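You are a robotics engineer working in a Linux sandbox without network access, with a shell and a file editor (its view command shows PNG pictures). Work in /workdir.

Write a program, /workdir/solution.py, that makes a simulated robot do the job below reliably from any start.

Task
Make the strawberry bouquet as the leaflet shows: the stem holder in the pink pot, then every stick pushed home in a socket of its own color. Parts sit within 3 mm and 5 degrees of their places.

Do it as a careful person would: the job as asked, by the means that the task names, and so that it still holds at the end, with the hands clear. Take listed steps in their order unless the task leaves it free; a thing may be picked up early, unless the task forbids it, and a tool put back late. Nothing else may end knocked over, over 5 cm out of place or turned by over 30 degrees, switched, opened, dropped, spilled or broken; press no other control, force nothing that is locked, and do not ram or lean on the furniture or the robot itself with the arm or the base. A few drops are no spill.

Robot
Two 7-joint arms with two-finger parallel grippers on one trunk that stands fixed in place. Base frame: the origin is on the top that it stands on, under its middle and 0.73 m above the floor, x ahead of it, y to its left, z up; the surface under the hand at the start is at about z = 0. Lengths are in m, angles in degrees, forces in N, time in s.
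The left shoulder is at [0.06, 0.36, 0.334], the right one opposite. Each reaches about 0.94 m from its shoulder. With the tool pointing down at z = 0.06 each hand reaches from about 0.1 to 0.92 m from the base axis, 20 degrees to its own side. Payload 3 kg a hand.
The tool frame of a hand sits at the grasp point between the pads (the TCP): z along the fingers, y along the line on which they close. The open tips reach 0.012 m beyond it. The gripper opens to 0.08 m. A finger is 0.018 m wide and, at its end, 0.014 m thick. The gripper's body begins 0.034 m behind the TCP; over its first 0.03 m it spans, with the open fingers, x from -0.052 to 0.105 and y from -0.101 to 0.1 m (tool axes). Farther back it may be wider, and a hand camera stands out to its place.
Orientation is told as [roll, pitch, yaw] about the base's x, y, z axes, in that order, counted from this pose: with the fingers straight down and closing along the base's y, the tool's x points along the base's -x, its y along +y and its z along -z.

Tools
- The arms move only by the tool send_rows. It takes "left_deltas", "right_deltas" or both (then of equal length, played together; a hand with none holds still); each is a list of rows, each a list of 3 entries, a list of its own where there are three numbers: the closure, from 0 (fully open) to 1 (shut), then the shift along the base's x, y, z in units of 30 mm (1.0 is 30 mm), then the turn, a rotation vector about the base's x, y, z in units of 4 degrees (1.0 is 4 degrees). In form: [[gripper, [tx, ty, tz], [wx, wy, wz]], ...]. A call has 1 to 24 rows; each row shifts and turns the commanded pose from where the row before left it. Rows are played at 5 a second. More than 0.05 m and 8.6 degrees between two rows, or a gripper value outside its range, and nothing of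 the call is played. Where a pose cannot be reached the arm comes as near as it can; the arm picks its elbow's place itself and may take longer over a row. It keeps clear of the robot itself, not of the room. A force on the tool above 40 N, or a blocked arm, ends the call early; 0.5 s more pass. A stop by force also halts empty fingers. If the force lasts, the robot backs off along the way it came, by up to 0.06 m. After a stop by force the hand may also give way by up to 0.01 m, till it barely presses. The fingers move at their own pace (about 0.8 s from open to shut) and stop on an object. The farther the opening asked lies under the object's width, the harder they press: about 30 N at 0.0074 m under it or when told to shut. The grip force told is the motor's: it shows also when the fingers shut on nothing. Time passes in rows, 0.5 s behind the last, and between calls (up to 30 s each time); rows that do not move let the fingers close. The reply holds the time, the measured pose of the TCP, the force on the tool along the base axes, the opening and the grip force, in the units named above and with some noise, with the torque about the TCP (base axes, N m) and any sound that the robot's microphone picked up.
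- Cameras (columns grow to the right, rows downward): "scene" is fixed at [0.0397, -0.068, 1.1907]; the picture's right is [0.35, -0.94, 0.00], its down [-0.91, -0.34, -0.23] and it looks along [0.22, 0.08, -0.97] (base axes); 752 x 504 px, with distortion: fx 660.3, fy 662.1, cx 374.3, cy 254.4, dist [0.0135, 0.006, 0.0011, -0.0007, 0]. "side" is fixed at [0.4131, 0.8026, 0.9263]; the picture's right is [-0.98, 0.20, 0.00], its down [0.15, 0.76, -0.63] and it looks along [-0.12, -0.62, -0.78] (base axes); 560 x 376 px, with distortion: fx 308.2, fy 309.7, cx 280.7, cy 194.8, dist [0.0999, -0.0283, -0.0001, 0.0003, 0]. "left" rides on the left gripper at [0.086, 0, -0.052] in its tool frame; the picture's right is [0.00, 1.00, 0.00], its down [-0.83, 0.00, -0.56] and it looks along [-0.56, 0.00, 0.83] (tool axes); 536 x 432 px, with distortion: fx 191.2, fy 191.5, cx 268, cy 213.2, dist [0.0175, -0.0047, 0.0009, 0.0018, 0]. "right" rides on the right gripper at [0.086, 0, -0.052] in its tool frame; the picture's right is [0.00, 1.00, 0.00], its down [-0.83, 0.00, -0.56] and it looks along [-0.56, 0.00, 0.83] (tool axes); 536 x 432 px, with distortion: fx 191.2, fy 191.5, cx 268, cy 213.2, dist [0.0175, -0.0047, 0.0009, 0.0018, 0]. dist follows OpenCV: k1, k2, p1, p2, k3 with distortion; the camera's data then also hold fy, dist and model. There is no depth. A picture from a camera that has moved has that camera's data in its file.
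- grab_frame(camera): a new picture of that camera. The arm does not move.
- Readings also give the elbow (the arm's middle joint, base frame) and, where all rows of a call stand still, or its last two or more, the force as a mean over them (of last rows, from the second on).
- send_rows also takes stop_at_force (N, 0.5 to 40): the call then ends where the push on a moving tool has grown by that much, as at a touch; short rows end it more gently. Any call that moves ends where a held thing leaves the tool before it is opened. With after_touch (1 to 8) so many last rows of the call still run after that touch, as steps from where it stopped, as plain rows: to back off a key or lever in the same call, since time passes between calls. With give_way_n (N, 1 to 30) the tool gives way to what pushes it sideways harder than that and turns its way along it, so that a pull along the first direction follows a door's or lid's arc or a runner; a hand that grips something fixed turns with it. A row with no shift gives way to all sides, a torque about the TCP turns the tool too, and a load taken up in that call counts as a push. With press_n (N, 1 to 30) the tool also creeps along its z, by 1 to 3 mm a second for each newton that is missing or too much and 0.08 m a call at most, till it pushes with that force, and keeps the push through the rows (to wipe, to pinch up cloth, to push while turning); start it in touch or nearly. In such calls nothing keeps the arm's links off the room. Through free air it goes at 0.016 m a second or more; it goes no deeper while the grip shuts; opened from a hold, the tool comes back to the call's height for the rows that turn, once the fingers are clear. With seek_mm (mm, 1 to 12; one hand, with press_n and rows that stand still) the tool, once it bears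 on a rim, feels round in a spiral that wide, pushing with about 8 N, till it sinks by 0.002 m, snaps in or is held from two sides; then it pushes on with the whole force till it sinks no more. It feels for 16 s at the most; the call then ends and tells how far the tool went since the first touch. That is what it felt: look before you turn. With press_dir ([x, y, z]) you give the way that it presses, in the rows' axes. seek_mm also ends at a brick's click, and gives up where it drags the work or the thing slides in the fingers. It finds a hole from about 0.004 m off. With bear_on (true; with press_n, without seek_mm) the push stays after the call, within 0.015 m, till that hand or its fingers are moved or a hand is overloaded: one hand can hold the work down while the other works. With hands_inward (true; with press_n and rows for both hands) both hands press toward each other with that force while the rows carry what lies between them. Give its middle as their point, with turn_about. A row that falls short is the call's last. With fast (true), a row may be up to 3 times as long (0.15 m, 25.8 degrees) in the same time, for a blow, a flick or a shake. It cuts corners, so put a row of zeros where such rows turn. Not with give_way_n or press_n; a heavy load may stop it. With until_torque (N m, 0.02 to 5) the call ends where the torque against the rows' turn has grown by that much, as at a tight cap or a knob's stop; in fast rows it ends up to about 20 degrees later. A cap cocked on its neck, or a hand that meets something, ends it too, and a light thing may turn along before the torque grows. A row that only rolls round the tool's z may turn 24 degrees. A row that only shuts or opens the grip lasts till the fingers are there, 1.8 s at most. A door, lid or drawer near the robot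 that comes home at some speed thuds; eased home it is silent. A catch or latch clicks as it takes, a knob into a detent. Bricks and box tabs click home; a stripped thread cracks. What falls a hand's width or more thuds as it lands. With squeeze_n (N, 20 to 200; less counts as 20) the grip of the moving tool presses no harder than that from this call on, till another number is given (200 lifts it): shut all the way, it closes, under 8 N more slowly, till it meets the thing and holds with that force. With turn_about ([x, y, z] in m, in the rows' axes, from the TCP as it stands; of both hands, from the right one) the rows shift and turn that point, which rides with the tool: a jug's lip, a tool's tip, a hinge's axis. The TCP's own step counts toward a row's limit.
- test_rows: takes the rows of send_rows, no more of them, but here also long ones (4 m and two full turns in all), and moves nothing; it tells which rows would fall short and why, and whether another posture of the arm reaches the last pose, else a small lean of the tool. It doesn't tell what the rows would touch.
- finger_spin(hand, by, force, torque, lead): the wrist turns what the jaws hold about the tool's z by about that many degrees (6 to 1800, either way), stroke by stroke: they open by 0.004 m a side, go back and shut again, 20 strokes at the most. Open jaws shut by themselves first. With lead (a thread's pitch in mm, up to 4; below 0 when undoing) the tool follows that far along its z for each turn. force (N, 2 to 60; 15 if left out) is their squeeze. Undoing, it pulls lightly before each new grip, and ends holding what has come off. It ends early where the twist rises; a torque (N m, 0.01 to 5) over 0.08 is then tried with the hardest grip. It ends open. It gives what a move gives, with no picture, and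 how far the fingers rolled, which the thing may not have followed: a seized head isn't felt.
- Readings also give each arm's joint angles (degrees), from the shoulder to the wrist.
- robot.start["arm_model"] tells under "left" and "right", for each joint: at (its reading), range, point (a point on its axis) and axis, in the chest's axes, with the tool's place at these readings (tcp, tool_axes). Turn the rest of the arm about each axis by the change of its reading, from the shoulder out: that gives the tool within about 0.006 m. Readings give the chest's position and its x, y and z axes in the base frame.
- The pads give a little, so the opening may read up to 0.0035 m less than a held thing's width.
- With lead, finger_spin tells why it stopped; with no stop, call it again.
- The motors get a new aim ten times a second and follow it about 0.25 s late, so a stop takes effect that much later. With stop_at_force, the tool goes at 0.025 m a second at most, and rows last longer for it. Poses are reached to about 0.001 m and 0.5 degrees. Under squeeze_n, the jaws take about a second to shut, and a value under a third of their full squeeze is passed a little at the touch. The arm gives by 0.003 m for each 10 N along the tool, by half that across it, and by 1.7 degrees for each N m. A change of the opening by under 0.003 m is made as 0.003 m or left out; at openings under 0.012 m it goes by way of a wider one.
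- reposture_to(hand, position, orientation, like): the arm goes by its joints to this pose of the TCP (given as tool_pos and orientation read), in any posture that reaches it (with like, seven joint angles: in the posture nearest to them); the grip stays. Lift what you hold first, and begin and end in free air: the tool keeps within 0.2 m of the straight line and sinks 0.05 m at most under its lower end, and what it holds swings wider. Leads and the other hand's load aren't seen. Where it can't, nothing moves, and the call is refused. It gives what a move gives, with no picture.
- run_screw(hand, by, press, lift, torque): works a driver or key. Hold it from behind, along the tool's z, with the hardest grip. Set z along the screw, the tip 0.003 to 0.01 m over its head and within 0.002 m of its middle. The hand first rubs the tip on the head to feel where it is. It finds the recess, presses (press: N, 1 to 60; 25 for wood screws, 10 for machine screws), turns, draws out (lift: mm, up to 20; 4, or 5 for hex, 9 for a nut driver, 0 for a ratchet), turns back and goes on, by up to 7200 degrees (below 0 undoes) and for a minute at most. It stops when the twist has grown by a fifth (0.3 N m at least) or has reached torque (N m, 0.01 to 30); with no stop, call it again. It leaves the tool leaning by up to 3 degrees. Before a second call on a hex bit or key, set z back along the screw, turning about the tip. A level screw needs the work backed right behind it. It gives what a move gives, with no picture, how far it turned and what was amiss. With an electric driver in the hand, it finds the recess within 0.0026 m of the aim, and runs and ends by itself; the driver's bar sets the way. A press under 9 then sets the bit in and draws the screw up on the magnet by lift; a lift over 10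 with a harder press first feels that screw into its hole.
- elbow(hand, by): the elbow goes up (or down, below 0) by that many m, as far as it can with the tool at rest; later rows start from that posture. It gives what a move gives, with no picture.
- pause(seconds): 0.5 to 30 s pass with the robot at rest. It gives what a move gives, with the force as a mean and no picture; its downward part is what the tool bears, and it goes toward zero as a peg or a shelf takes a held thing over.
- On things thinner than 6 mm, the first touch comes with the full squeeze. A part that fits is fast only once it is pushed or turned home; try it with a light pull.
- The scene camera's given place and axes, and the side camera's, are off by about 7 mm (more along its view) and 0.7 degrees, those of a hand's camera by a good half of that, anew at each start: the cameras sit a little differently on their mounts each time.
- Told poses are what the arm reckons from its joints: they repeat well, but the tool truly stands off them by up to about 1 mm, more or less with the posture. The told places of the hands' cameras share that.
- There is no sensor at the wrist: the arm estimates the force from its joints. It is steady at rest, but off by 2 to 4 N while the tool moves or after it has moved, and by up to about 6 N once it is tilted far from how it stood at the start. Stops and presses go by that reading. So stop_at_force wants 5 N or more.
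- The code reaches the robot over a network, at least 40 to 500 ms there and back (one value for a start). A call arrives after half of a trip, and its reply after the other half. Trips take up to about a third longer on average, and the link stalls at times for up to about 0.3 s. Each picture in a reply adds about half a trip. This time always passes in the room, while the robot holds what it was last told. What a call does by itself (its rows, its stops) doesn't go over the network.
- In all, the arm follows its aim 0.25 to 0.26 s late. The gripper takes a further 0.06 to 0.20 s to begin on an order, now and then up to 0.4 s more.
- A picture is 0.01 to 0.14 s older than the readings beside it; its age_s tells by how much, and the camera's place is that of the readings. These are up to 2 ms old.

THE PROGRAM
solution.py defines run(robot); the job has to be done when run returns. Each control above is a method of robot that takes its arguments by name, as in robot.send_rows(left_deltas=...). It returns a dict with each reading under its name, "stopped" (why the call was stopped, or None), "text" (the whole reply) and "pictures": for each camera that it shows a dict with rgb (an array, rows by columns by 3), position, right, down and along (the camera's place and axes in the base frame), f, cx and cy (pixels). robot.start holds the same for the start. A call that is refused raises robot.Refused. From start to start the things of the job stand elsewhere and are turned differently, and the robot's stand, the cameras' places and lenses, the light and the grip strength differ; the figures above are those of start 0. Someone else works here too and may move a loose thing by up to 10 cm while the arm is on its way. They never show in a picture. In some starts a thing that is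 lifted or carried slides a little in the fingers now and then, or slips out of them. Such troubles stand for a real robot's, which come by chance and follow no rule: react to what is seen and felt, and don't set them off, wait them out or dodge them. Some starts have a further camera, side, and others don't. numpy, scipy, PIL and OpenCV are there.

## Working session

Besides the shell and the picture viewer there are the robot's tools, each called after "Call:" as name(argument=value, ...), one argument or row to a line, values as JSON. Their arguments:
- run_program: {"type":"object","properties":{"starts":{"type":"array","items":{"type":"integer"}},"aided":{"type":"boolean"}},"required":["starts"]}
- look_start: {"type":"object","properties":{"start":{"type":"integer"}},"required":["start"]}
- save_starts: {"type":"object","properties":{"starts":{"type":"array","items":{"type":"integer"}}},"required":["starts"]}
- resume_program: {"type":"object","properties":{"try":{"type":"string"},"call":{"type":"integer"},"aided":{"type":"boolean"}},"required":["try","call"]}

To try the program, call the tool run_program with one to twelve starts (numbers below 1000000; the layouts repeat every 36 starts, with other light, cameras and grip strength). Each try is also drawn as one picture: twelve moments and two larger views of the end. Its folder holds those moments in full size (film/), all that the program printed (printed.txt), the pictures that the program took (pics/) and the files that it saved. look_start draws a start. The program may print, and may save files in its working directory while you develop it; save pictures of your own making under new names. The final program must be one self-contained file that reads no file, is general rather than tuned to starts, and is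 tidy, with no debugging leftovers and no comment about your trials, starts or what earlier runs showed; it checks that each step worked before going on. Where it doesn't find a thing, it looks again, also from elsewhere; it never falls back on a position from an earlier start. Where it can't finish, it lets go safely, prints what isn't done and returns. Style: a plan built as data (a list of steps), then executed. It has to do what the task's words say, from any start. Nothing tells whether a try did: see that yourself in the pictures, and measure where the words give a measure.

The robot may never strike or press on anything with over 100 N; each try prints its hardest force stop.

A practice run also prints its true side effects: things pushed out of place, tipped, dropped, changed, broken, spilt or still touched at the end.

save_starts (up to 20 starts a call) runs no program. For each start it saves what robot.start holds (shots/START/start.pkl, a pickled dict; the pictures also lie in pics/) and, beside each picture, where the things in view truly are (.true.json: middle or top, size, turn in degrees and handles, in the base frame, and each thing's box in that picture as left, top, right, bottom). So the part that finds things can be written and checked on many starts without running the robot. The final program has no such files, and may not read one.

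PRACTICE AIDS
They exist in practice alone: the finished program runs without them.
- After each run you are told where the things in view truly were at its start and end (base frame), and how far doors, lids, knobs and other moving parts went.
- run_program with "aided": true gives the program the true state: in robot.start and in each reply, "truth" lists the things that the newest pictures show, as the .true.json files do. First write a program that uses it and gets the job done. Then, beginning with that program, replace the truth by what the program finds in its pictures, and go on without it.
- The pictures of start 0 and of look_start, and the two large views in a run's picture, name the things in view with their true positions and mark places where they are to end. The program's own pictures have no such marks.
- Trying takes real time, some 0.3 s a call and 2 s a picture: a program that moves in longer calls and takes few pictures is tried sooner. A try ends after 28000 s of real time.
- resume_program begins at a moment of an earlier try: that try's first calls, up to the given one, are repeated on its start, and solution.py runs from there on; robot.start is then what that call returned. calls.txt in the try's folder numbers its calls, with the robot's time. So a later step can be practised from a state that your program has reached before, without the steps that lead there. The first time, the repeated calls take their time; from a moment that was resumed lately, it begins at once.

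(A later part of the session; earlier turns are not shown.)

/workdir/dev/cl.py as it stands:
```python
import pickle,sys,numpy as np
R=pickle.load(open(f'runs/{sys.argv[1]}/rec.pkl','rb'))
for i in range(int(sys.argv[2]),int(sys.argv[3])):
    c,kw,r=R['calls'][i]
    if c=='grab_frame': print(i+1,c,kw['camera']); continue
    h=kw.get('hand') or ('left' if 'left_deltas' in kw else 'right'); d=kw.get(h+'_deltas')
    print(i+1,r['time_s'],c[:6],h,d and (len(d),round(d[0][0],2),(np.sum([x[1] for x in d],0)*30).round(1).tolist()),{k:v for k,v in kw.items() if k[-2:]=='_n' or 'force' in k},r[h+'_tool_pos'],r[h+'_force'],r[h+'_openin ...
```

```bash
cd /workdir && cat src/h_plan.py
```

```text
# ---------------------------------------------------------------------------- ways to do things

RUN_UP = 70 * MM  # straight part before a grasp
BACK_OFF = 38 * MM  # straight part after letting go
STAGING = 12 * MM  # height of a stick's tip over its socket where the straight part begins
LIFT = 0.11
RELEASE = 7 * MM  # how far each finger moves to let go in free air
PLANTING_ANGLES = np.arange(-30, 61, 10) * DEG
ELBOW_ROOM = 0.385  # how far from a shoulder the pot should stand
POT_PLAY = 43 * MM  # how far the pot may be shifted for that
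HAND_OVER_COST = 3.0
HIDDEN_COST = 1.5  # of a socket that the hand's camera will not see
IMPOSSIBLE = 100.0  # a cost from which on a way is not taken
# A grasp is set by: distance below the head, angle of the tip from the fingers toward the camera, roll round the
# stick, skew of the pads, how far the fingers stop short, how far they stand aside, and their play on either side.
GRASP_UNITS = np.array([MM, DEG, DEG, DEG, MM, MM, MM])
HEAD_LIMITS = np.array([[0, -115, -360, -65, 0, -3, 3.5], [0, 115, 360, 65, 7, 3, 8]]) * GRASP_UNITS
SHAFT_LIMITS = np.array([[32, -150, -360, -15, 0, -5, 4.5], [140, 150, 360, 15, 9, 5, 9]]) * GRASP_UNITS


@dataclass(eq=False)
class Grasps:
    """Tool poses in a thing's frame, one or a stack of them."""
    tool: np.ndarray
    width: np.ndarray
    opening: np.ndarray
    cost: np.ndarray
    settings: np.ndarray

    def __getitem__(self, index):
        return Grasps(*(column[index] for column in vars(self).values()))

    def __add__(self, more):
        return Grasps(*map(np.concatenate, zip(vars(self).values(), vars(more).values())))

    @property
    def on_head(self):
        return self.settings[..., 0] == 0


@dataclass(eq=False)
class Way:
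    """A tool pose that a hand can get to on a straight line from a posture."""
    hand: Hand
    tool: np.ndarray
    posture: np.ndarray
    cost: float
    choice: int
    thing: Thing = None
    grasp: Grasps = None
    exit: list = None
    socket: int = None

    def shift_for(self, seen):
        """How far the grasp has to shift to meet the thing where it is seen."""
        return (seen.frame @ self.grasp.tool)[:3, 3] - self.tool[:3, 3]

    def suits(self, seen):
        return norm(self.shift_for(seen)) < 9 * MM and angle_between(seen.axis, self.thing.axis) < 9 * DEG


def stick_grasps(kind, settings):
    on_head = settings[:, :1] == 0
    settings = np.where(on_head, np.clip(settings, *HEAD_LIMITS), np.clip(settings, *SHAFT_LIMITS))
    below, angle, roll, skew, short, aside, play = settings.T
    on_head = on_head[:, 0]
    np.minimum(below, kind.length - 5 * MM, out=below)
    if kind.flat:
        roll[on_head] = np.round(roll[on_head] / (np.pi / 2)) * np.pi / 2
        skew[on_head & (np.abs(np.sin(roll)) < 0.5)] = 0
    tools = pose(np.outer(-below, EZ), spin(2, roll) @ spin(1, -angle) @ TOOL_DOWN @ spin(2, skew))
    points = place(invert(tools[on_head]), HEART if kind.flat else BERRY)
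    touching = [side * points[..., 1:2] > (side * points[..., 1:2]).max(1, keepdims=True) - MM for side in (1, -1)]
    one, two = ((points * near).sum(1) / near.sum(1) for near in touching)
    middle, width = np.zeros((len(tools), 3)), np.full(len(tools), 2 * SHAFT_RADIUS)
    middle[on_head], width[on_head] = (one + two) / 2, np.ptp(points[..., 1], axis=1)
    cost = ((below - 42 * MM) / 0.04) ** 2 + ((np.abs(angle) - np.pi / 2) / 0.7) ** 2 + (skew / 0.2) ** 2 + 0.3 * (angle < 0)
    cost[on_head] = (angle_between(one - two, EY) / 0.25) ** 4 + np.abs(skew[on_head]) + (skew[on_head] / 0.6) ** 4
    cost += tight(10 * MM - short + 2 * MM * on_head, 3 * MM) + tight(play - np.abs(aside), 3 * MM) + (aside / 0.008) ** 2
    return Grasps(tools @ pose(middle + np.outer(aside, EY) - np.outer(short, EZ)), width, width + 2 * play, cost, settings)


def rolls_of(kind, step):
    """The turns about its shaft that leave a stick looking the same."""
    return np.arange(0, 360, 180 if kind.flat else step) * DEG


def head_grasps(kind, rolls=None, plays=(5 * MM, 8 * MM)):
    rolls = rolls_of(kind, 15) if rolls is None else rolls
    return stick_grasps(kind, grid([0], PLANTING_ANGLES, rolls, [0], [4 * MM], [0], plays))


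def shaft_grasps(kind):
    return stick_grasps(kind, grid(np.arange(40, kind.length / MM - 8, 15), [-110, -90, -70, 70, 90, 110],
                                   np.arange(0, 360, 15), [0], [2], [0], [9]) * GRASP_UNITS)


def holder_grasps():
    """From above, by the middle socket."""
    turns = np.arange(0, 360, 7.5) * DEG
    return Grasps(pose(EZ * 47 * MM, spin(2, turns) @ TOOL_DOWN), *np.outer([16 * MM, 32 * MM, 0], np.ones(len(turns))),
                  np.zeros((len(turns), 7)))


def clear_of(thing, grasps):
    """Those of the grasps whose open hand comes in without touching the thing."""
    fingers, body = hand_gaps(grasps.tool, grasps.opening, thing.filling, RUN_UP)
    return grasps[(fingers > 0.5 * MM) & (body > 3 * MM)]


def backed(tools, distance=RUN_UP):
    return tools @ pose(-EZ * distance)


def along_path(path, step):
    return np.vstack([np.linspace(a, b, int(norm(b - a) / step) + 2) for a, b in zip([np.zeros(3)] + path, path)])


def tight(gap, scale):
    return 3 * np.minimum(np.exp(np.minimum(-gap / scale, 3)), 2 + np.abs(gap) / scale * 0.5)


def tightness(fingers, body):
    """A cost for small gaps of the fingers and of the gripper's body."""
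    return tight(fingers, 3 * MM) + tight(body, 6 * MM) + IMPOSSIBLE * ((fingers < MM) | (body < 2 * MM))


def cost_of(way):
    return way.cost if way else IMPOSSIBLE


def cheapest(ways):
    return min(ways, key=cost_of, default=None)


def thinned(costs):
    """The possible choices, cheapest first, and ever fewer of the dearer ones."""
    order = np.argsort(costs)[:(costs < IMPOSSIBLE).sum()]
    ranks = np.unique((1.02 ** np.arange(400) - 1) // 0.02).astype(int)
    return order[ranks[ranks < len(order)]]


def clear_paths(thing, others, paths):
    """Those of the paths (lists of shifts) on which the thing moves none of the others."""
    own = thing.balls()
    near = [some[norm(some[:, :3] - thing.position) < 0.25] for some in (other.balls() for other in others)]
    trees = [(cKDTree(some[:, :3]), np.append(some[:, 3], 0)) for some in near if len(some)]

    def gap(shifts, tree, radii):
        distance, index = tree.query(own[:, :3] + shifts[:, None], distance_upper_bound=0.06)
        return (distance - radii[index] - own[:, 3]).min()

    allowed = [min(gap(np.zeros((1, 3)), *tree), MM) - 1.5 * MM for tree in trees]
    return (path for path in paths if all(gap(along_path(path, 2 * MM), *tree) > least for tree, least in zip(trees, allowed)))


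def bearings(thing, turns):
    """Level directions, in degrees from that of a lying stick."""
    ahead = unit(across(thing.axis, EZ)) if thing.kind else thing.frame[:3, 0]
    return spin(2, np.array(turns) * DEG) @ ahead


def exits(thing, others):
    """A few paths that take the thing out of its place."""
    if thing.kind and thing.standing:
        return [[thing.axis * LIFT]]
    paths = [[EZ * LIFT]] + [[(way + EZ * rise) * length, way * length + EZ * LIFT] for length in (0.02, 0.045, 0.08)
                             for rise in (1, 0.15) for way in bearings(thing, (0, 90, -90, 180, 45, -45, 135, -135))]
    return list(itertools.islice(clear_paths(thing, others, paths), 4))


def fingertip_holds(stick):
    """Grasps that only rest the ends of both fingers on a lying stick's head."""
    height, opening = np.array((7, 6) if stick.kind.flat else (16, 24)) * MM
    turns, leans = grid(np.arange(0, 360, 15), np.arange(-30, 31, 10)).T * DEG
    tools = pose(stick.position + EZ * height, spin(2, turns) @ spin(1, leans) @ TOOL_DOWN)
    lowest_edge = np.outer(-np.sign(tools[:, 2, 0].round(2)) * FINGER_BOXES[0, 1], EX) + EZ * FINGER_BOXES[0, 5]
    opening = np.full(len(tools), opening)
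    return Grasps(invert(stick.frame) @ tools @ pose(-lowest_edge), opening, opening, 2 * np.abs(leans), np.zeros((len(tools), 7)))


def anyhow(hand, grasps):
    return 0.0


def for_laying_down(hand, grasps):
    """Only a stick that is held from its side can be laid down."""
    return IMPOSSIBLE * (np.abs(np.abs(grasps.settings[:, 1]) - np.pi / 2) > 50 * DEG)


class Planner:
    """Looks for ways on the model of the table, with the idle arm at rest."""

    def __init__(self, table, hands, shunned):
        self.table, self.hands, self.shunned = table, hands, shunned

    def among(self, sticks):
        """A planner for the same table with just these sticks on it."""
        table = copy.copy(self.table)
        table.sticks = sticks
        return Planner(table, self.hands, self.shunned)

    def without(self, *gone):
        return self.among([stick for stick in self.table.sticks if stick not in gone])

    def clearance(self, hand, things, held=None):
        idle = self.hands[OTHER[hand.name]].arm
        return Clearance(hand.arm, self.table, things, 0.05, idle.balls(rest_posture(idle), 0.05), held)

    def clearances(self, things):
        """The clearance of each hand's arm, and that of a gripper on its own."""
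        return ({hand: self.clearance(hand, things) for hand in self.hands.values()},
                Clearance(None, self.table, things, 0, np.vstack([hand.arm.foot for hand in self.hands.values()])))

    def best_way(self, hand, clear, tools, costs, moves):
        """The cheapest of the tool poses from which the arm can make moves(choice).

        These are lists of poses; the first list leads, backwards, to where the approach begins.
        """
        for tool in self.shunned:
            costs = costs + 5 * np.exp(-(norm(tools[:, :3, 3] - tool[:3, 3]) / 0.015) ** 2
                                       - ((tools[:, :3, :3] - tool[:3, :3]) ** 2).sum((1, 2)) / 0.4)
        order, best = thinned(costs), None
        for batch in np.array_split(order, len(order) // 30 + 1):
            if len(batch) == 0 or costs[batch[0]] + 0.3 > cost_of(best):
                break
            index, postures, strain = clear.postures_for(tools[batch])
            totals = costs[batch[index]] + 0.6 * strain
            for i in np.argsort(totals)[:40]:
                choice = batch[index[i]]
                if totals[i] > cost_of(best):
                    break
                trails = [hand.arm.follow(postures[i], *move, step=0.02) for move in moves(choice)]
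                if trails and all(trail is not None for trail in trails) and clear.links(np.vstack(trails)).min() > -3 * MM:
                    best = Way(hand, tools[choice], trails[0][-1], totals[i], choice)
        return best

    def pick(self, thing, going_on):
        """The best way to pick the thing up, or None.  going_on(hand, grasps) is the cost of what follows."""
        paths = exits(thing, self.table.things(thing))
        if not paths:
            return None
        clear, room = self.clearances(self.table.obstacles(thing))

        def rated(grasps):
            grasps = clear_of(thing, grasps[(thing.frame @ grasps.tool)[:, 2, 2] < -0.25])
            tools = thing.frame @ grasps.tool
            gaps = room.hand(tools, grasps.opening, RUN_UP, grasps.width)
            return replace(grasps, cost=grasps.cost + 0.7 * (1 + tools[:, 2, 2]) + tightness(*gaps))

        def best_of(grasps):
            tools = thing.frame @ grasps.tool

            @cache
            def exit_for(choice):
                return next((path for path in paths if tightness(*room.hand(
                    shifted(tools[choice], along_path(path, 8 * MM)), grasps.width[choice])).max() < IMPOSSIBLE), None)

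            def moves(choice):
                path = exit_for(choice)
                return [[backed(tools[choice])], shifted(tools[choice], np.array(path))] if path else []

            way = cheapest([self.best_way(hand, clear[hand], tools, grasps.cost + going_on(hand, grasps), moves)
                            for hand in clear])
            return way and replace(way, thing=thing, grasp=grasps[way.choice], exit=exit_for(way.choice))

        if not thing.kind:
            return best_of(rated(holder_grasps()))
        grasps = rated(head_grasps(thing.kind) + shaft_grasps(thing.kind))
        found = best_of(grasps)
        if found and found.grasp.cost < 2.5:
            return found
        for limits in (HEAD_LIMITS, SHAFT_LIMITS):
            some = rated(stick_grasps(thing.kind, self.grasps_from_above(thing, limits, 1500)))
            for spread in (0.4, 0.25, 0.15, 0.1):
                luck = RANDOM.gumbel(0, 8 * spread, len(some.cost))
                seeds = np.repeat(some.settings[np.argsort(some.cost % IMPOSSIBLE - luck)[:80]], 6, 0)
                noise = RANDOM.normal(0, spread, seeds.shape) * [30, 20, 20, 30, 5, 5, 4] * GRASP_UNITS
                some += rated(stick_grasps(thing.kind, seeds + noise * (limits[0] < limits[1])))
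            grasps += some
        return best_of(grasps)

    def drag(self, stick, going_on):
        """The best way to press on a lying stick's head and slide it to where it is easier to pick up, or None."""
        if not stick.kind or stick.standing:
            return None
        clear, room = self.clearances(self.table.obstacles(stick))
        grasps, ways = fingertip_holds(stick), []
        tools = stick.frame @ grasps.tool
        paths = [[way * length] for length in (0.04, 0.08, 0.12) for way in bearings(stick, np.arange(0, 360, 22.5))]
        for (shift,) in clear_paths(stick, self.table.things(stick), paths):
            would_roll = (np.abs(tools[:, :3, 1] @ unit(shift)) < 0.85) & (not stick.kind.flat)
            costs = grasps.cost + 30 * norm(shift) + IMPOSSIBLE * would_roll + np.max([tightness(*room.hand(
                shifted(tools, step), grasps.opening, RUN_UP)) for step in along_path([shift], 0.015)], 0)
            way = cheapest([self.best_way(hand, clear[hand], tools, costs, lambda choice, shift=shift: (
                [backed(tools[choice])], [shifted(tools[choice], shift), backed(shifted(tools[choice], shift))])) for hand in clear])
            if way and way.cost < cost_of(cheapest(ways)):
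                afterwards = cost_of(self.without(stick).pick(stick.at(shifted(stick.frame, shift)), going_on))
                ways.append(replace(way, thing=stick, grasp=grasps[way.choice], exit=[shift], cost=way.cost + afterwards))
        return cheapest([way for way in ways if way.cost < IMPOSSIBLE])

    def near_pot(self, stick):
        return norm(stick.balls()[:, :2] - self.table.pot.position[:2]).min() < 0.19

    def later(self, stick, kinds, going_on):
        """The cost of picking the stick up when it is the last of its kind, and the bouquet has these kinds."""
        staying = [other for other in self.table.sticks if KINDS.index(other.kind) > KINDS.index(stick.kind)]
        return cost_of(self.among(staying + self.table.bouquet(kinds)).pick(stick, going_on))

    def most_pressing(self, things, going_on):
        """The way to pick one of the things that is easy now, or that will only get harder; or None."""
        def rank(way):
            stick = way.thing
            if not (stick.kind and self.near_pot(stick) and len(ways) > 1):
                return way.cost
            return 2 * way.cost - min(self.later(stick, KINDS[:KINDS.index(stick.kind) + 1], going_on), way.cost + 15)
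        ways = list(filter(None, (self.pick(thing, going_on) for thing in things)))
        return min(ways, key=rank, default=None)

    def fenced_in(self, kind):
        """The way to pick a stick of a later kind that this kind would put out of reach, or None."""
        rank = KINDS.index(kind)
        for stick in self.table.waiting():
            if KINDS.index(stick.kind) > rank and self.near_pot(stick):
                later = self.later(stick, KINDS[:rank + 1], anyhow)
                way = self.pick(stick, for_laying_down) if later > 12 else None
                if cost_of(way) < later - 5:
                    return way
        return None

    def blocker(self, things, going_on):
        """The way to pick a stick that lies in the way of one of the things, or None."""
        def distance(stick):
            return min(ball_gap(stick.balls()[None], thing.balls())[0] for thing in things)

        def frees(gone):
            planner = self.without(*gone)
            return any(planner.pick(thing, going_on) for thing in things) or any(planner.drag(thing, going_on) for thing in things)

        near = sorted((stick for stick in self.table.waiting() if stick not in things and distance(stick) < 0.15), key=distance)[:8]
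        if not frees(near):
            return None
        for stick in near[::-1]:
            if frees([other for other in near if other is not stick]):
                near.remove(stick)
        return cheapest([self.pick(stick, for_laying_down) or self.pick(stick, anyhow) for stick in near])

    def grasps_from_above(self, stick, limits, count):
        """Random settings for grasps that come more or less from above."""
        settings = RANDOM.uniform(limits[0], np.minimum(limits[1], [stick.kind.length] + [9] * 6), (count, 7))
        up, side = stick.frame[2, :3], RANDOM.choice([-1, 1], count)
        lean = RANDOM.normal(0, 1, (2, count)) * RANDOM.choice([4, 12, 30], (2, count)) * DEG
        settings[:, 1] = side * (np.arccos(up[2]) + lean[0])
        settings[:, 2] = np.arctan2(-side * up[1], -side * up[0]) + lean[1]
        return settings

    def plantings(self, kind, holds, home, things):
        """The tool poses that put a stick home, and for each of the holds the best way of each hand."""
        homes = home @ pose(axes=spin(2, rolls_of(kind, 7.5)))
        rise, opening = home[:3, 2] * (SOCKET_DEPTH + STAGING), kind.thickness + 10 * MM
        mouth = place(home, np.array([[0, 0, SOCKET_DEPTH - kind.length]]))
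        clear, room = self.clearances(things)
        for hold in holds:
            tools = homes @ invert(hold)
            costs = tightness(*room.hand(tools, opening, BACK_OFF))
            for share in (0.5, 1):
                gaps = tightness(*room.hand(shifted(tools, rise * share), opening - 8 * MM))
                costs += np.where(gaps < IMPOSSIBLE, 0.2 * gaps, gaps)
            eyes = place(shifted(tools, rise), CAMERA_MOUNT[None, :3, 3])
            sight_lines = mouth + (eyes - mouth) * np.linspace(0.15, 0.8, 12)[:, None]
            costs += HIDDEN_COST * (room.to_points(sight_lines) < 3 * MM)

            def way_for(hand, tools=tools, costs=costs):
                return self.best_way(hand, clear[hand], tools, costs, lambda choice: (
                    [shifted(tools[choice], rise)], [backed(tools[choice], BACK_OFF)]))
            yield way_for

    def plant(self, hand, urgency):
        """The best way to push the held stick home, or None; urgency is a rebate for each socket."""
        ways, things = [], self.table.obstacles()
        for socket in self.table.free_sockets(hand.held.kind):
            way = next(self.plantings(hand.held.kind, [hand.held.frame], self.table.home(socket), things))(hand)
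            ways.append(way and replace(way, socket=socket, cost=way.cost - urgency.get(socket, 0)))
        return cheapest(ways)

    def pot_shift(self):
        """How to draw the pot away from a shoulder that leaves no room to work on that side of the bouquet."""
        table = self.table
        shifts = np.vstack([np.zeros(3), rings([(POT_PLAY * share, 0) for share in (0.4, 0.7, 1)])])
        pots = place_balls(shifted(table.pot.frame, shifts), table.pot.filling)
        room = np.min([norm((table.pot.position + shifts - hand.arm.shoulder)[:, :2]) for hand in self.hands.values()], 0)
        to_racks, to_any = (ball_gap(pots, some) for some in (table.obstacles(table.pot, *table.sticks), table.obstacles(table.pot)))
        costs = ((np.maximum(ELBOW_ROOM - room, 0) / 0.015) ** 2 + 3 * (norm(shifts) / POT_PLAY) ** 0.3 + 0.3 * tight(to_any, 0.01)
                 + IMPOSSIBLE * (to_racks < min(to_racks[0], 4 * MM)))
        return shifts[np.argmin(costs)]

    def holder_turn(self, shift):
        """How to turn the holder in the shifted pot, so that its hardest outer socket is as easy as can be."""
        table, outer = copy.copy(self.table), KINDS[-1]
        table.pot = table.pot.at(shifted(table.pot.frame, shift))
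        table.sticks, table.holder = [], make_holder(pose())
        holds = invert(head_grasps(outer, [0], [0]).tool)[::2]

        def hardness(socket, things, enough):
            least = IMPOSSIBLE
            for way_for, hand in itertools.product(self.plantings(outer, holds, table.home(socket), things), self.hands.values()):
                least = min(least, cost_of(way_for(hand)))
                if least < enough:
                    break
            return least

        worst = {}
        for turn in np.arange(0, 90, 7.5) * DEG:
            table.holder.frame = pose(table.pot.position + EZ * HOLDER_SEAT, spin(2, turn))
            table.sticks = table.bouquet(KINDS[:-1])
            things, limit, worst[turn] = table.obstacles(), min(worst.values(), default=np.inf), 0
            for socket in sorted(table.free_sockets(outer), key=lambda socket: table.home(socket)[0, 3]):
                if worst[turn] < limit:
                    worst[turn] = max(worst[turn], hardness(socket, things, max(worst[turn], 2)))
        return min(worst, key=worst.get)

    def seat(self, hand, shift):
        """The best way to set the held holder into the pot and to shift both, or None."""
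        seats = pose(self.table.pot.position + EZ * HOLDER_SEAT, spin(2, self.holder_turn(shift) + np.arange(4) * np.pi / 2))
        tools, clear = seats @ invert(hand.held.frame), self.clearance(hand, self.table.obstacles())
        return self.best_way(hand, clear, tools, tightness(*clear.hand(tools, 0.03, RUN_UP)),
                             lambda choice: ([shifted(tools[choice], EZ * RUN_UP)], [shifted(tools[choice], shift)]))

    def lay_down(self, hand, count=6000):
        """The best way to put the held thing on a free spot of the table, or None."""
        table, thing, uniform = self.table, hand.held, RANDOM.uniform
        spots = table.middle + uniform([0.17, -0.46, 0], [0.46, 0.5, 0], (count, 3))
        lean = uniform(78, 102, count) * DEG if thing.kind else np.zeros(count)
        tools = pose(spots, spin(2, uniform(0, 7, count)) @ spin(1, lean) @ spin(2, uniform(0, 7, count))) @ invert(thing.frame)
        tools = tools[tools[:, 2, 2] < -0.55][:1200]
        if len(tools) == 0:
            return None
        load, fingers = place_balls(tools, thing.balls()), place(tools, both_fingers(FINGER_CORNERS, hand.opening))
        lowest = np.minimum((load[..., 2] - load[..., 3]).min(1), fingers[..., 2].min(1) - MM)
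        tools = shifted(tools, np.outer(MM - lowest, EZ))
        load, middles = place_balls(tools, thing.balls()), (tools @ thing.frame)[:, :3, 3]
        clear = self.clearance(hand, table.obstacles())
        room, from_pot = clear.to_things(load), norm(load[..., :2] - table.pot.position[:2]).min(1)
        costs = (middles[:, 2] / (4 * MM) + 2 * tools[:, 2, 2] + tight(room - 0.02, 0.012) + IMPOSSIBLE * (room < 4 * MM)
                 + tight(from_pot - 0.17, 0.02) + tight(ball_gap(load, np.vstack([clear.bulky, hand.arm.foot])) - 0.04, 0.02)
                 + tightness(np.ones(len(tools)), clear.hand(tools, hand.opening + 0.014, RUN_UP)[1]))
        return self.best_way(hand, clear, tools, costs, lambda choice: (
            [shifted(tools[choice], EZ * RUN_UP)], [backed(tools[choice], BACK_OFF)]))

    def hand_over(self, giver, going_on, count=5000):
        """The best ways for the giver and for the other hand to meet, or None."""
        taker, stick = self.hands[OTHER[giver.name]], giver.held
        grasps = clear_of(stick, head_grasps(stick.kind, plays=[8 * MM]) + shaft_grasps(stick.kind))
        takes = stick.frame @ grasps.tool
        swept = place_balls(backed(pose(), np.array([[0], [0.025], [0.05]])), hand_balls(giver.opening + 2 * RELEASE))
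        gaps = hand_gaps(takes, grasps.opening, np.vstack([hand_balls(giver.opening), *swept]), RUN_UP, grasps.width)
        costs = (grasps.cost + going_on(taker, grasps) + tightness(gaps[0] - MM, gaps[1] - 4 * MM) + 0.5 * takes[:, 2, 0])
        choices = RANDOM.choice(np.argsort(costs)[:60], count)
        choices = choices[costs[choices] < IMPOSSIBLE]
        gives = pose(axes=Rotation.from_quat(RANDOM.normal(size=(len(choices), 4))).as_matrix())
        meetings = self.table.middle * [1, 0.5, 0] + RANDOM.uniform([0.32, -0.12, 0.26], [0.5, 0.12, 0.4], (len(choices), 3))
        gives = shifted(gives, meetings - (gives @ stick.frame)[:, :3, 3])
        tools = {giver: gives, taker: gives @ takes[choices]}
        costs = costs[choices] + sum(2 * (1 - tools[hand][:, :3, 2] @ unit([0.2, -hand.arm.shoulder[1], -0.4] * np.array([0.4, 1, 1])))
                                     for hand in tools)
        ground = backdrop(place(backed(tools[taker]), CAMERA_MOUNT[None, :3, 3])[:, 0], meetings)
        costs += HIDDEN_COST * ~(self.table.inside(ground, 0.03) & (np.abs(ground[:, 0] - self.table.middle[0] - 0.25) < 0.25))
        some = np.argsort(costs)[:400]
        things, postures, clear = self.table.obstacles(), {}, {}
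        for hand in tools:
            if len(some) == 0:
                return None
            clear[hand] = self.clearance(hand, things, stick.balls() if hand is giver else None)
            gap = np.min([*clear[hand].hand(tools[hand][some], 0.05, RUN_UP), clear[hand].load(tools[hand][some])], 0)
            some = some[gap > 0.02]
            index, found, strain = clear[hand].postures_for(tools[hand][some], most=1)
            order = np.argsort(-strain)
            postures[hand] = dict(zip(some[index[order]], zip(found[order], strain[order])))
            some = some[np.unique(index)]
        totals = {i: costs[i] + 0.6 * sum(postures[hand][i][1] for hand in tools) for i in some}
        for i in sorted(totals, key=totals.get):
            trails = {hand: hand.arm.follow(postures[hand][i][0], backed(tools[hand][i]), step=0.02) for hand in tools}
            if any(trail is None or clear[hand].links(trail).min() < 0 for hand, trail in trails.items()):
                continue
            if all(ball_gap(hand.arm.link_balls(hand.arm.frames(trails[hand])),
                            other.arm.balls(trails[other][0], 0.05)).min() > 0.02 for hand, other in (tools, list(tools)[::-1])):
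                return (Way(giver, tools[giver][i], trails[giver][0], totals[i], i),
                        Way(taker, tools[taker][i], trails[taker][-1], totals[i], i, grasp=grasps[choices[i]]))
        return None


class Outlook:
    """What it will cost to get a stick of one kind home, by the hand that has it and by how it holds it."""

    def __init__(self, planner, kind):
        table, hands = planner.table, list(planner.hands.values())
        holds, things = invert(head_grasps(kind, [0], [0]).tool), table.obstacles()
        sockets = table.free_sockets(kind)
        costs = np.array([[[cost_of(way_for(hand)) for hand in hands]
                           for way_for in planner.plantings(kind, holds, table.home(socket), things)] for socket in sockets])
        # The hardest sockets come first, while they have the fewest neighbours.
        rebates = 1.5 * np.minimum(costs.min((1, 2)), 12)
        costs = np.where(costs < IMPOSSIBLE, costs - rebates[:, None, None], 2 * IMPOSSIBLE).min(0)
        self.kind, self.possible = kind, costs.min() < IMPOSSIBLE
        self.urgency = dict(zip(sockets, rebates + costs.min()))
        self.direct = {hand.name: costs[:, i] - costs.min() for i, hand in enumerate(hands)}

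    def handing_on(self, hand, on_head):
        """The cost if the stick has to change hands first."""
        own, other = self.direct[hand.name].min(), self.direct[OTHER[hand.name]].min()
        return np.minimum(own + 2 * HAND_OVER_COST, other + np.where(on_head, 3, 1) * HAND_OVER_COST)

    def going_on(self, hand, grasps):
        _, angle, roll, skew = grasps.settings.T[:4]
        straight = grasps.on_head & (np.abs(skew) < 12 * DEG) & (np.abs(np.sin(roll)) * self.kind.flat < 0.5)
        direct = np.interp(angle * 0.999, PLANTING_ANGLES, self.direct[hand.name], IMPOSSIBLE, IMPOSSIBLE)
        return np.minimum(np.where(straight, direct, IMPOSSIBLE), self.handing_on(hand, grasps.on_head))
```

```bash
cd /workdir && python3 dev/cl.py 031_start110 44 53 | cut -c1-260; echo; python3 dev/cl.py 031_start113 44 56 | cut -c1-260; head -12 runs/031_start113/log.txt | cut -c1-150; ls runs/031_start110
```

```text
45 73.0 send_r right (18, 1.0, [-0.6, 0.8, 89.6]) {'stop_at_force': 15} [0.463, 0.0255, 0.1583] [-0.5, 0.8, -1.7] 0.0138 
46 78.5 repost right None {} [0.2867, -0.1355, 0.1667] [-0.1, 2.3, -0.1] 0.0138 
47 grab_frame right
48 81.1 send_r right (9, 1.0, [-0.1, 1.0, -40.6]) {'stop_at_force': 7} [0.287, -0.1338, 0.1266] [0.2, 0.7, 1.2] 0.0138 
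49 82.9 send_r right (6, 1.0, [-0.4, -0.7, -27.5]) {'stop_at_force': 7} [0.2863, -0.1348, 0.0989] [-0.1, 0.4, 1.4] 0.0138 
50 84.0 send_r right (9, 1.0, [30.7, 30.7, 0.2]) {'stop_at_force': 15} [0.289, -0.1321, 0.1002] [-4.6, -3.3, 7.0] 0.0138 stopped in row 3 (right hand): the force on the tool changed by as much as was asked; the 
51 85.4 send_r right (4, 1.0, [-0.7, -0.7, 15.9]) {'stop_at_force': 7} [0.2881, -0.1324, 0.1149] [-0.3, 0.7, -1.9] 0.0138 
52 87.0 send_r right (5, 1.0, [0.2, -0.4, -23.8]) {'stop_at_force': 7} [0.2879, -0.1333, 0.0989] [-2.7, -0.3, -0.1] 0.0136 stopped in row 5 (right hand): the force on the tool changed by as much as was asked; the 
53 88.0 send_r right (1, 0.66, [0.0, 0.0, 0.0]) {'squeeze_n': 200} [0.2879, -0.1333, 0.0994] [-0.8, 1.5, -0.1] 0.0276 

45 84.6 send_r left (1, 1.0, [0.0, 0.0, 0.0]) {'squeeze_n': 30} [0.4463, 0.0686, 0.048] [1.3, 0.2, 1.2] 0.0136 
46 89.9 send_r left (22, 1.0, [0.0, 0.0, 110.0]) {'stop_at_force': 15} [0.4457, 0.0687, 0.1579] [0.6, 0.5, -0.4] 0.0136 
47 95.2 repost left None {} [0.3221, -0.152, 0.1669] [1.3, 0.4, -0.1] 0.0136 
48 grab_frame left
49 99.5 send_r left (9, 1.0, [-0.7, -0.3, -40.8]) {'stop_at_force': 7} [0.321, -0.1525, 0.1266] [1.2, -0.5, 0.1] 0.0136 
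50 101.6 send_r left (6, 1.0, [0.4, 0.2, -27.5]) {'stop_at_force': 7} [0.3218, -0.1531, 0.0992] [0.6, 0.4, 0.1] 0.0136 
51 104.4 send_r left (9, 1.0, [36.8, 22.3, -0.1]) {'stop_at_force': 15} [0.347, -0.1381, 0.1058] [-4.8, -1.9, 5.6] 0.0139 stopped in row 9 (left hand): the force on the tool changed by as much as was asked; the c
52 105.9 send_r left (3, 1.0, [-0.9, -0.5, 10.3]) {'stop_at_force': 7} [0.3481, -0.1372, 0.1144] [-0.1, 0.9, -0.1] 0.0136 
53 107.4 send_r left (5, 1.0, [-2.0, -1.4, -23.3]) {'stop_at_force': 7} [0.3467, -0.1386, 0.1084] [-2.6, 1.5, 1.8] 0.0136 stopped in row 3 (left hand): the force on the tool changed by as much as was asked; the c
54 110.9 send_r left (7, 1.0, [-24.6, -13.4, 58.5]) {'stop_at_force': 20} [0.3232, -0.1512, 0.1667] [2.6, 0.3, -0.5] 0.0136 
55 115.3 repost left None {} [0.3219, -0.1525, 0.1664] [0.4, 0.1, -0.5] 0.0136 
56 grab_frame left
64 SURVEY pics 1-14 sticks 17 loose 6 planted 0 seated False
64   PICK left holder [.446,.069,.0] set [0,0,0,0,0,0,0] cost 0.1 exit 1 call 39
78     see#15 holder  ev 0.68 [] d [0.1,-0.1,1.6] 0deg 
84     shut 13.6 of 16.0 grips 22.0 0.0
95     hold#16 was 0.34 ev 0.54 [] at [-0.2,1.0,46.4] tip [-0.2,-0.1,-57.0] 
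95     see#16 pot  ev 0.81 [] d [-0.3,-0.8,-0.3] 0deg 
104     touch short 15.3
104   SET DOWN [.346,-.139,.096] call 51
107     touch short 17.3
Another way is needed: something is in the way of setting down.
115     hold#17 was 0.12 ev 0.52 [] at [-12.6,0.7,43.9] tip [13.8,0.7,-55.3] 
115     see#17 pot  ev 0.75 [] d [16.1,4.9,0.3] 0deg 
calls.txt
film
film.png
log.txt
pics
printed.txt
rec.pkl
solution.py
```

```bash
cd /workdir && cat src/c_things.py
```

```text
# ---------------------------------------------------------------------------- the things

@dataclass(eq=False)
class Solid:
    """A convex part of one colour, given by points that span it."""
    points: np.ndarray
    colour: str


@dataclass(eq=False)
class Thing:
    """Something with a pose.  leeway says how far a fit may shift it and turn it about its hinge."""
    frame: np.ndarray
    leeway: np.ndarray
    solids: tuple = ()
    filling: np.ndarray = None
    kind = shaft = None
    hinge = pose()

    @property
    def position(self):
        return self.frame[:3, 3]

    @property
    def axis(self):
        return self.frame[:3, 2]

    def balls(self):
        return place_balls(self.frame, self.filling)

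    def at(self, frame):
        twin = copy.copy(self)
        twin.frame = frame
        return twin

    def loosened(self, leeway):
        """A twin with this leeway along and about the base's axes."""
        twin = copy.copy(self)
        twin.hinge, twin.leeway = pose(axes=self.frame[:3, :3].T), leeway
        return twin


def leeway(shift_mm, turn_deg):
    return np.concatenate([np.broadcast_to(shift_mm, 3) * MM, np.broadcast_to(turn_deg, 3) * DEG])


def rings(profile, count=24):
    """Points of a body of revolution, from its (radius, height) pairs."""
    around = heading(np.arange(count) * 2 * np.pi / count)
    return np.vstack([around * radius + EZ * height for radius, height in profile])


def ring_of_balls(radius, height, size):
    return balls(rings([(radius, height)], max(1, int(2 * np.pi * radius / (0.8 * size)))), size)


SLIDING = leeway([8, 8, 0.01], [0.01, 0.01, 6])
SHAFT_RADIUS = 2 * MM
SOCKET_DEPTH = 27 * MM
HOLDER_SEAT = 50 * MM
HOLDER_RADIUS, HOLDER_TOP = 54 * MM, 8 * MM
POT_RIM = (66.7 * MM, 76 * MM)
RACK_HEIGHT = 30 * MM
RACK_HOLES = ((2, 4), (3, 3))
RACK_PITCH, RACK_FLOOR = 60 * MM, 6 * MM
LEAFLET_WIDTH, LEAFLET_FOOT, LEAFLET_TOP = 0.422, np.array([0, 0, 0.0046]), np.array([0.1417, 0, 0.25])

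BERRY = rings(np.array([(3.6, 27.7), (8.7, 23.5), (13.2, 15.6), (16.3, 7.3), (17.5, 0.5), (16.6, -7.4), (14.8, -10),
                        (7, -13.7)]) * MM)
BERRY_FILLING = np.array([[0, 0, 2, 17], [0, 0, 11, 14.3], [0, 0, 20, 9], [0, 0, -13, 10], [8, 0, -3, 9], [-8, 0, -3, 9],
                          [0, 8, -3, 9], [0, -8, -3, 9]]) * MM
HEART = np.array([[side * x, y, z] for x, z in [(0, -16), (15.4, -0.3), (17.6, 5.5), (16.4, 10.3), (12.2, 13.7)]
                  for side in (-1, 1) for y in (-5.7, 5.7)]) * MM
HEART_FILLING = balls(np.array([[x, 0, z] for x, z in [(-11.5, 7), (-6, 7.5), (0, 5), (6, 7.5), (11.5, 7), (-10, 2),
                                                       (10, 2), (-5, -3), (5, -3), (0, -9)]]) * MM, 7 * MM)


@dataclass(eq=False)
class Kind:
    """A kind of stick, with the ring of sockets that takes it."""
    name: str
    count: int
    length: float  # from the middle of the head to the tip
    colour: str
    socket_colour: str
    ring: float  # radius on which the sockets' mouths lie
    height: float
    lean: float
    first_azimuth: float
    tube: float  # outer radius of a socket
    flat: bool = False

    @property
    def thickness(self):
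        return 12 * MM if self.flat else 34 * MM

    def mouths(self):
        """Frames of the sockets' mouths on the holder: z points out of the socket, y away from the middle."""
        azimuths = self.first_azimuth + np.arange(self.count) * 2 * np.pi / self.count
        return pose(heading(azimuths) * self.ring + EZ * self.height,
                    spin(2, azimuths - np.pi / 2) @ spin(0, -self.lean))


# In the order of the leaflet.
KINDS = (Kind("gold strawberry", 1, 114.2 * MM, "gold", "gold", 0, 55 * MM, 0, 0, 8.3 * MM),
         Kind("white strawberry", 4, 114 * MM, "white", "white", 25.8 * MM, 32.5 * MM, 16.7 * DEG, 45 * DEG, 6.1 * MM),
         Kind("chocolate heart", 4, 142 * MM, "red", "red", 36.4 * MM, 31.2 * MM, 22 * DEG, 0, 5 * MM, flat=True),
         Kind("pink strawberry", 8, 85.7 * MM, "pink", "rose", 50.5 * MM, 30.1 * MM, 32.3 * DEG, 22.5 * DEG, 5.5 * MM))
SOCKETS = [(kind, mouth) for kind in KINDS for mouth in kind.mouths()]


class Stick(Thing):
    """Its frame sits in the head, with z from the tip to the head and y square to a heart's faces."""

    def __init__(self, kind, frame, racked=False, socket=None):
        self.kind, self.racked, self.socket = kind, racked, socket
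        self.head = HEART_FILLING if kind.flat else BERRY_FILLING
        self.stem = balls(np.outer(span(-18 * MM, -kind.length, 5 * MM), EZ), SHAFT_RADIUS + 0.5 * MM)
        roll = 20 if kind.flat else 0.01
        super().__init__(frame, leeway(0.7, [2, 2, roll]) if self.standing else leeway(6, [8, 8, roll]),
                         (Solid(HEART if kind.flat else BERRY, kind.colour),), np.vstack([self.head, self.stem]))
        self.core = 0.7 * self.solids[0].points[np.linspace(0, len(self.solids[0].points) - 1, 20).astype(int)]
        self.shaft = ((20 if kind.flat else 25) * MM, kind.length - (SOCKET_DEPTH if self.standing else 0))
        if self.standing:
            self.hinge = pose(-EZ * kind.length)

    @property
    def standing(self):
        return self.racked or self.socket is not None

    @property
    def tip(self):
        return self.position - self.axis * self.kind.length


def make_holder(frame):
    solids = [Solid(rings([(HOLDER_RADIUS, 0), (HOLDER_RADIUS, HOLDER_TOP)], 48), "leaf")]
    filling = [ring_of_balls(radius * MM, 3.5 * MM, 6 * MM) for radius in (50, 38, 24, 10)]
    for kind, mouth in SOCKETS:
        length = (kind.height - HOLDER_TOP) / np.cos(kind.lean)
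        solids.append(Solid(place(mouth, rings([(kind.tube, 0), (kind.tube, -length)], 16)), kind.socket_colour))
        filling.append(place_balls(mouth, balls(np.outer(span(-3 * MM, -length, 6 * MM), EZ), kind.tube + 0.3 * MM)))
    return Thing(frame, SLIDING, tuple(solids), np.vstack(filling))


def home_in(holder, socket):
    """The frame of a stick that is pushed home in the socket."""
    kind, mouth = SOCKETS[socket]
    return holder.frame @ mouth @ pose(EZ * (kind.length - SOCKET_DEPTH))


def make_pot(frame):
    radius, height = POT_RIM
    filling = [ring_of_balls(radius - 4 * MM, height - 4 * MM, 5 * MM)]
    filling += [ring_of_balls(radius * wide - 12 * MM, height * high, 12 * MM)
                for wide, high in ((0.96, 0.7), (0.91, 0.45), (0.86, 0.18))]
    return Thing(frame, SLIDING, (Solid(rings([POT_RIM], 60), "pink"),), np.vstack(filling))


def make_block(frame, size):
    """A wooden rack or tray."""
    x, y = np.array(size) / 2
    edge, bulk = 4 * MM, 12 * MM
    outline = np.vstack([grid(span(edge - x, x - edge, edge * 1.5), [edge - y, y - edge], [RACK_HEIGHT - edge]),
                         grid([edge - x, x - edge], span(edge - y, y - edge, edge * 1.5), [RACK_HEIGHT - edge])])
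    inside = grid(span(bulk - x, x - bulk, bulk * 1.2), span(bulk - y, y - bulk, bulk * 1.2), [RACK_HEIGHT - bulk])
    return Thing(frame, SLIDING, (Solid(grid([-x, x], [-y, y], [0, RACK_HEIGHT]), "wood"),),
                 np.vstack([balls(outline, edge + MM), balls(inside, bulk + MM)]))


def make_leaflet(frame):
    """Its frame sits in the middle of its foot, with x toward its back."""
    y, rise = LEAFLET_WIDTH / 2, LEAFLET_TOP - LEAFLET_FOOT
    behind = unit(np.cross(EY, rise))

    def sheet(shares, widths, size):
        share, width = grid(shares, widths).T
        return balls(LEAFLET_FOOT + np.outer(share, rise) + np.outer(width, EY) + behind * size * 0.8, size)

    filling = [sheet(span(0.06, 0.94, 0.07), span(0.02 - y, y - 0.02, 0.02), 0.02),
               sheet([0, 1], span(-y, y, 0.01), 0.007), sheet(span(0, 1, 0.035), [-y, y], 0.007),
               balls(grid([LEAFLET_TOP[0]], span(0.03 - y, y - 0.03, 0.04), span(0.03, 0.18, 0.04)), 0.03)]
    corners = np.array([end + side * y * EY for end in (LEAFLET_FOOT, LEAFLET_TOP) for side in (-1, 1)])
    return Thing(frame, SLIDING, (Solid(corners, "white"),), np.vstack(filling))
```

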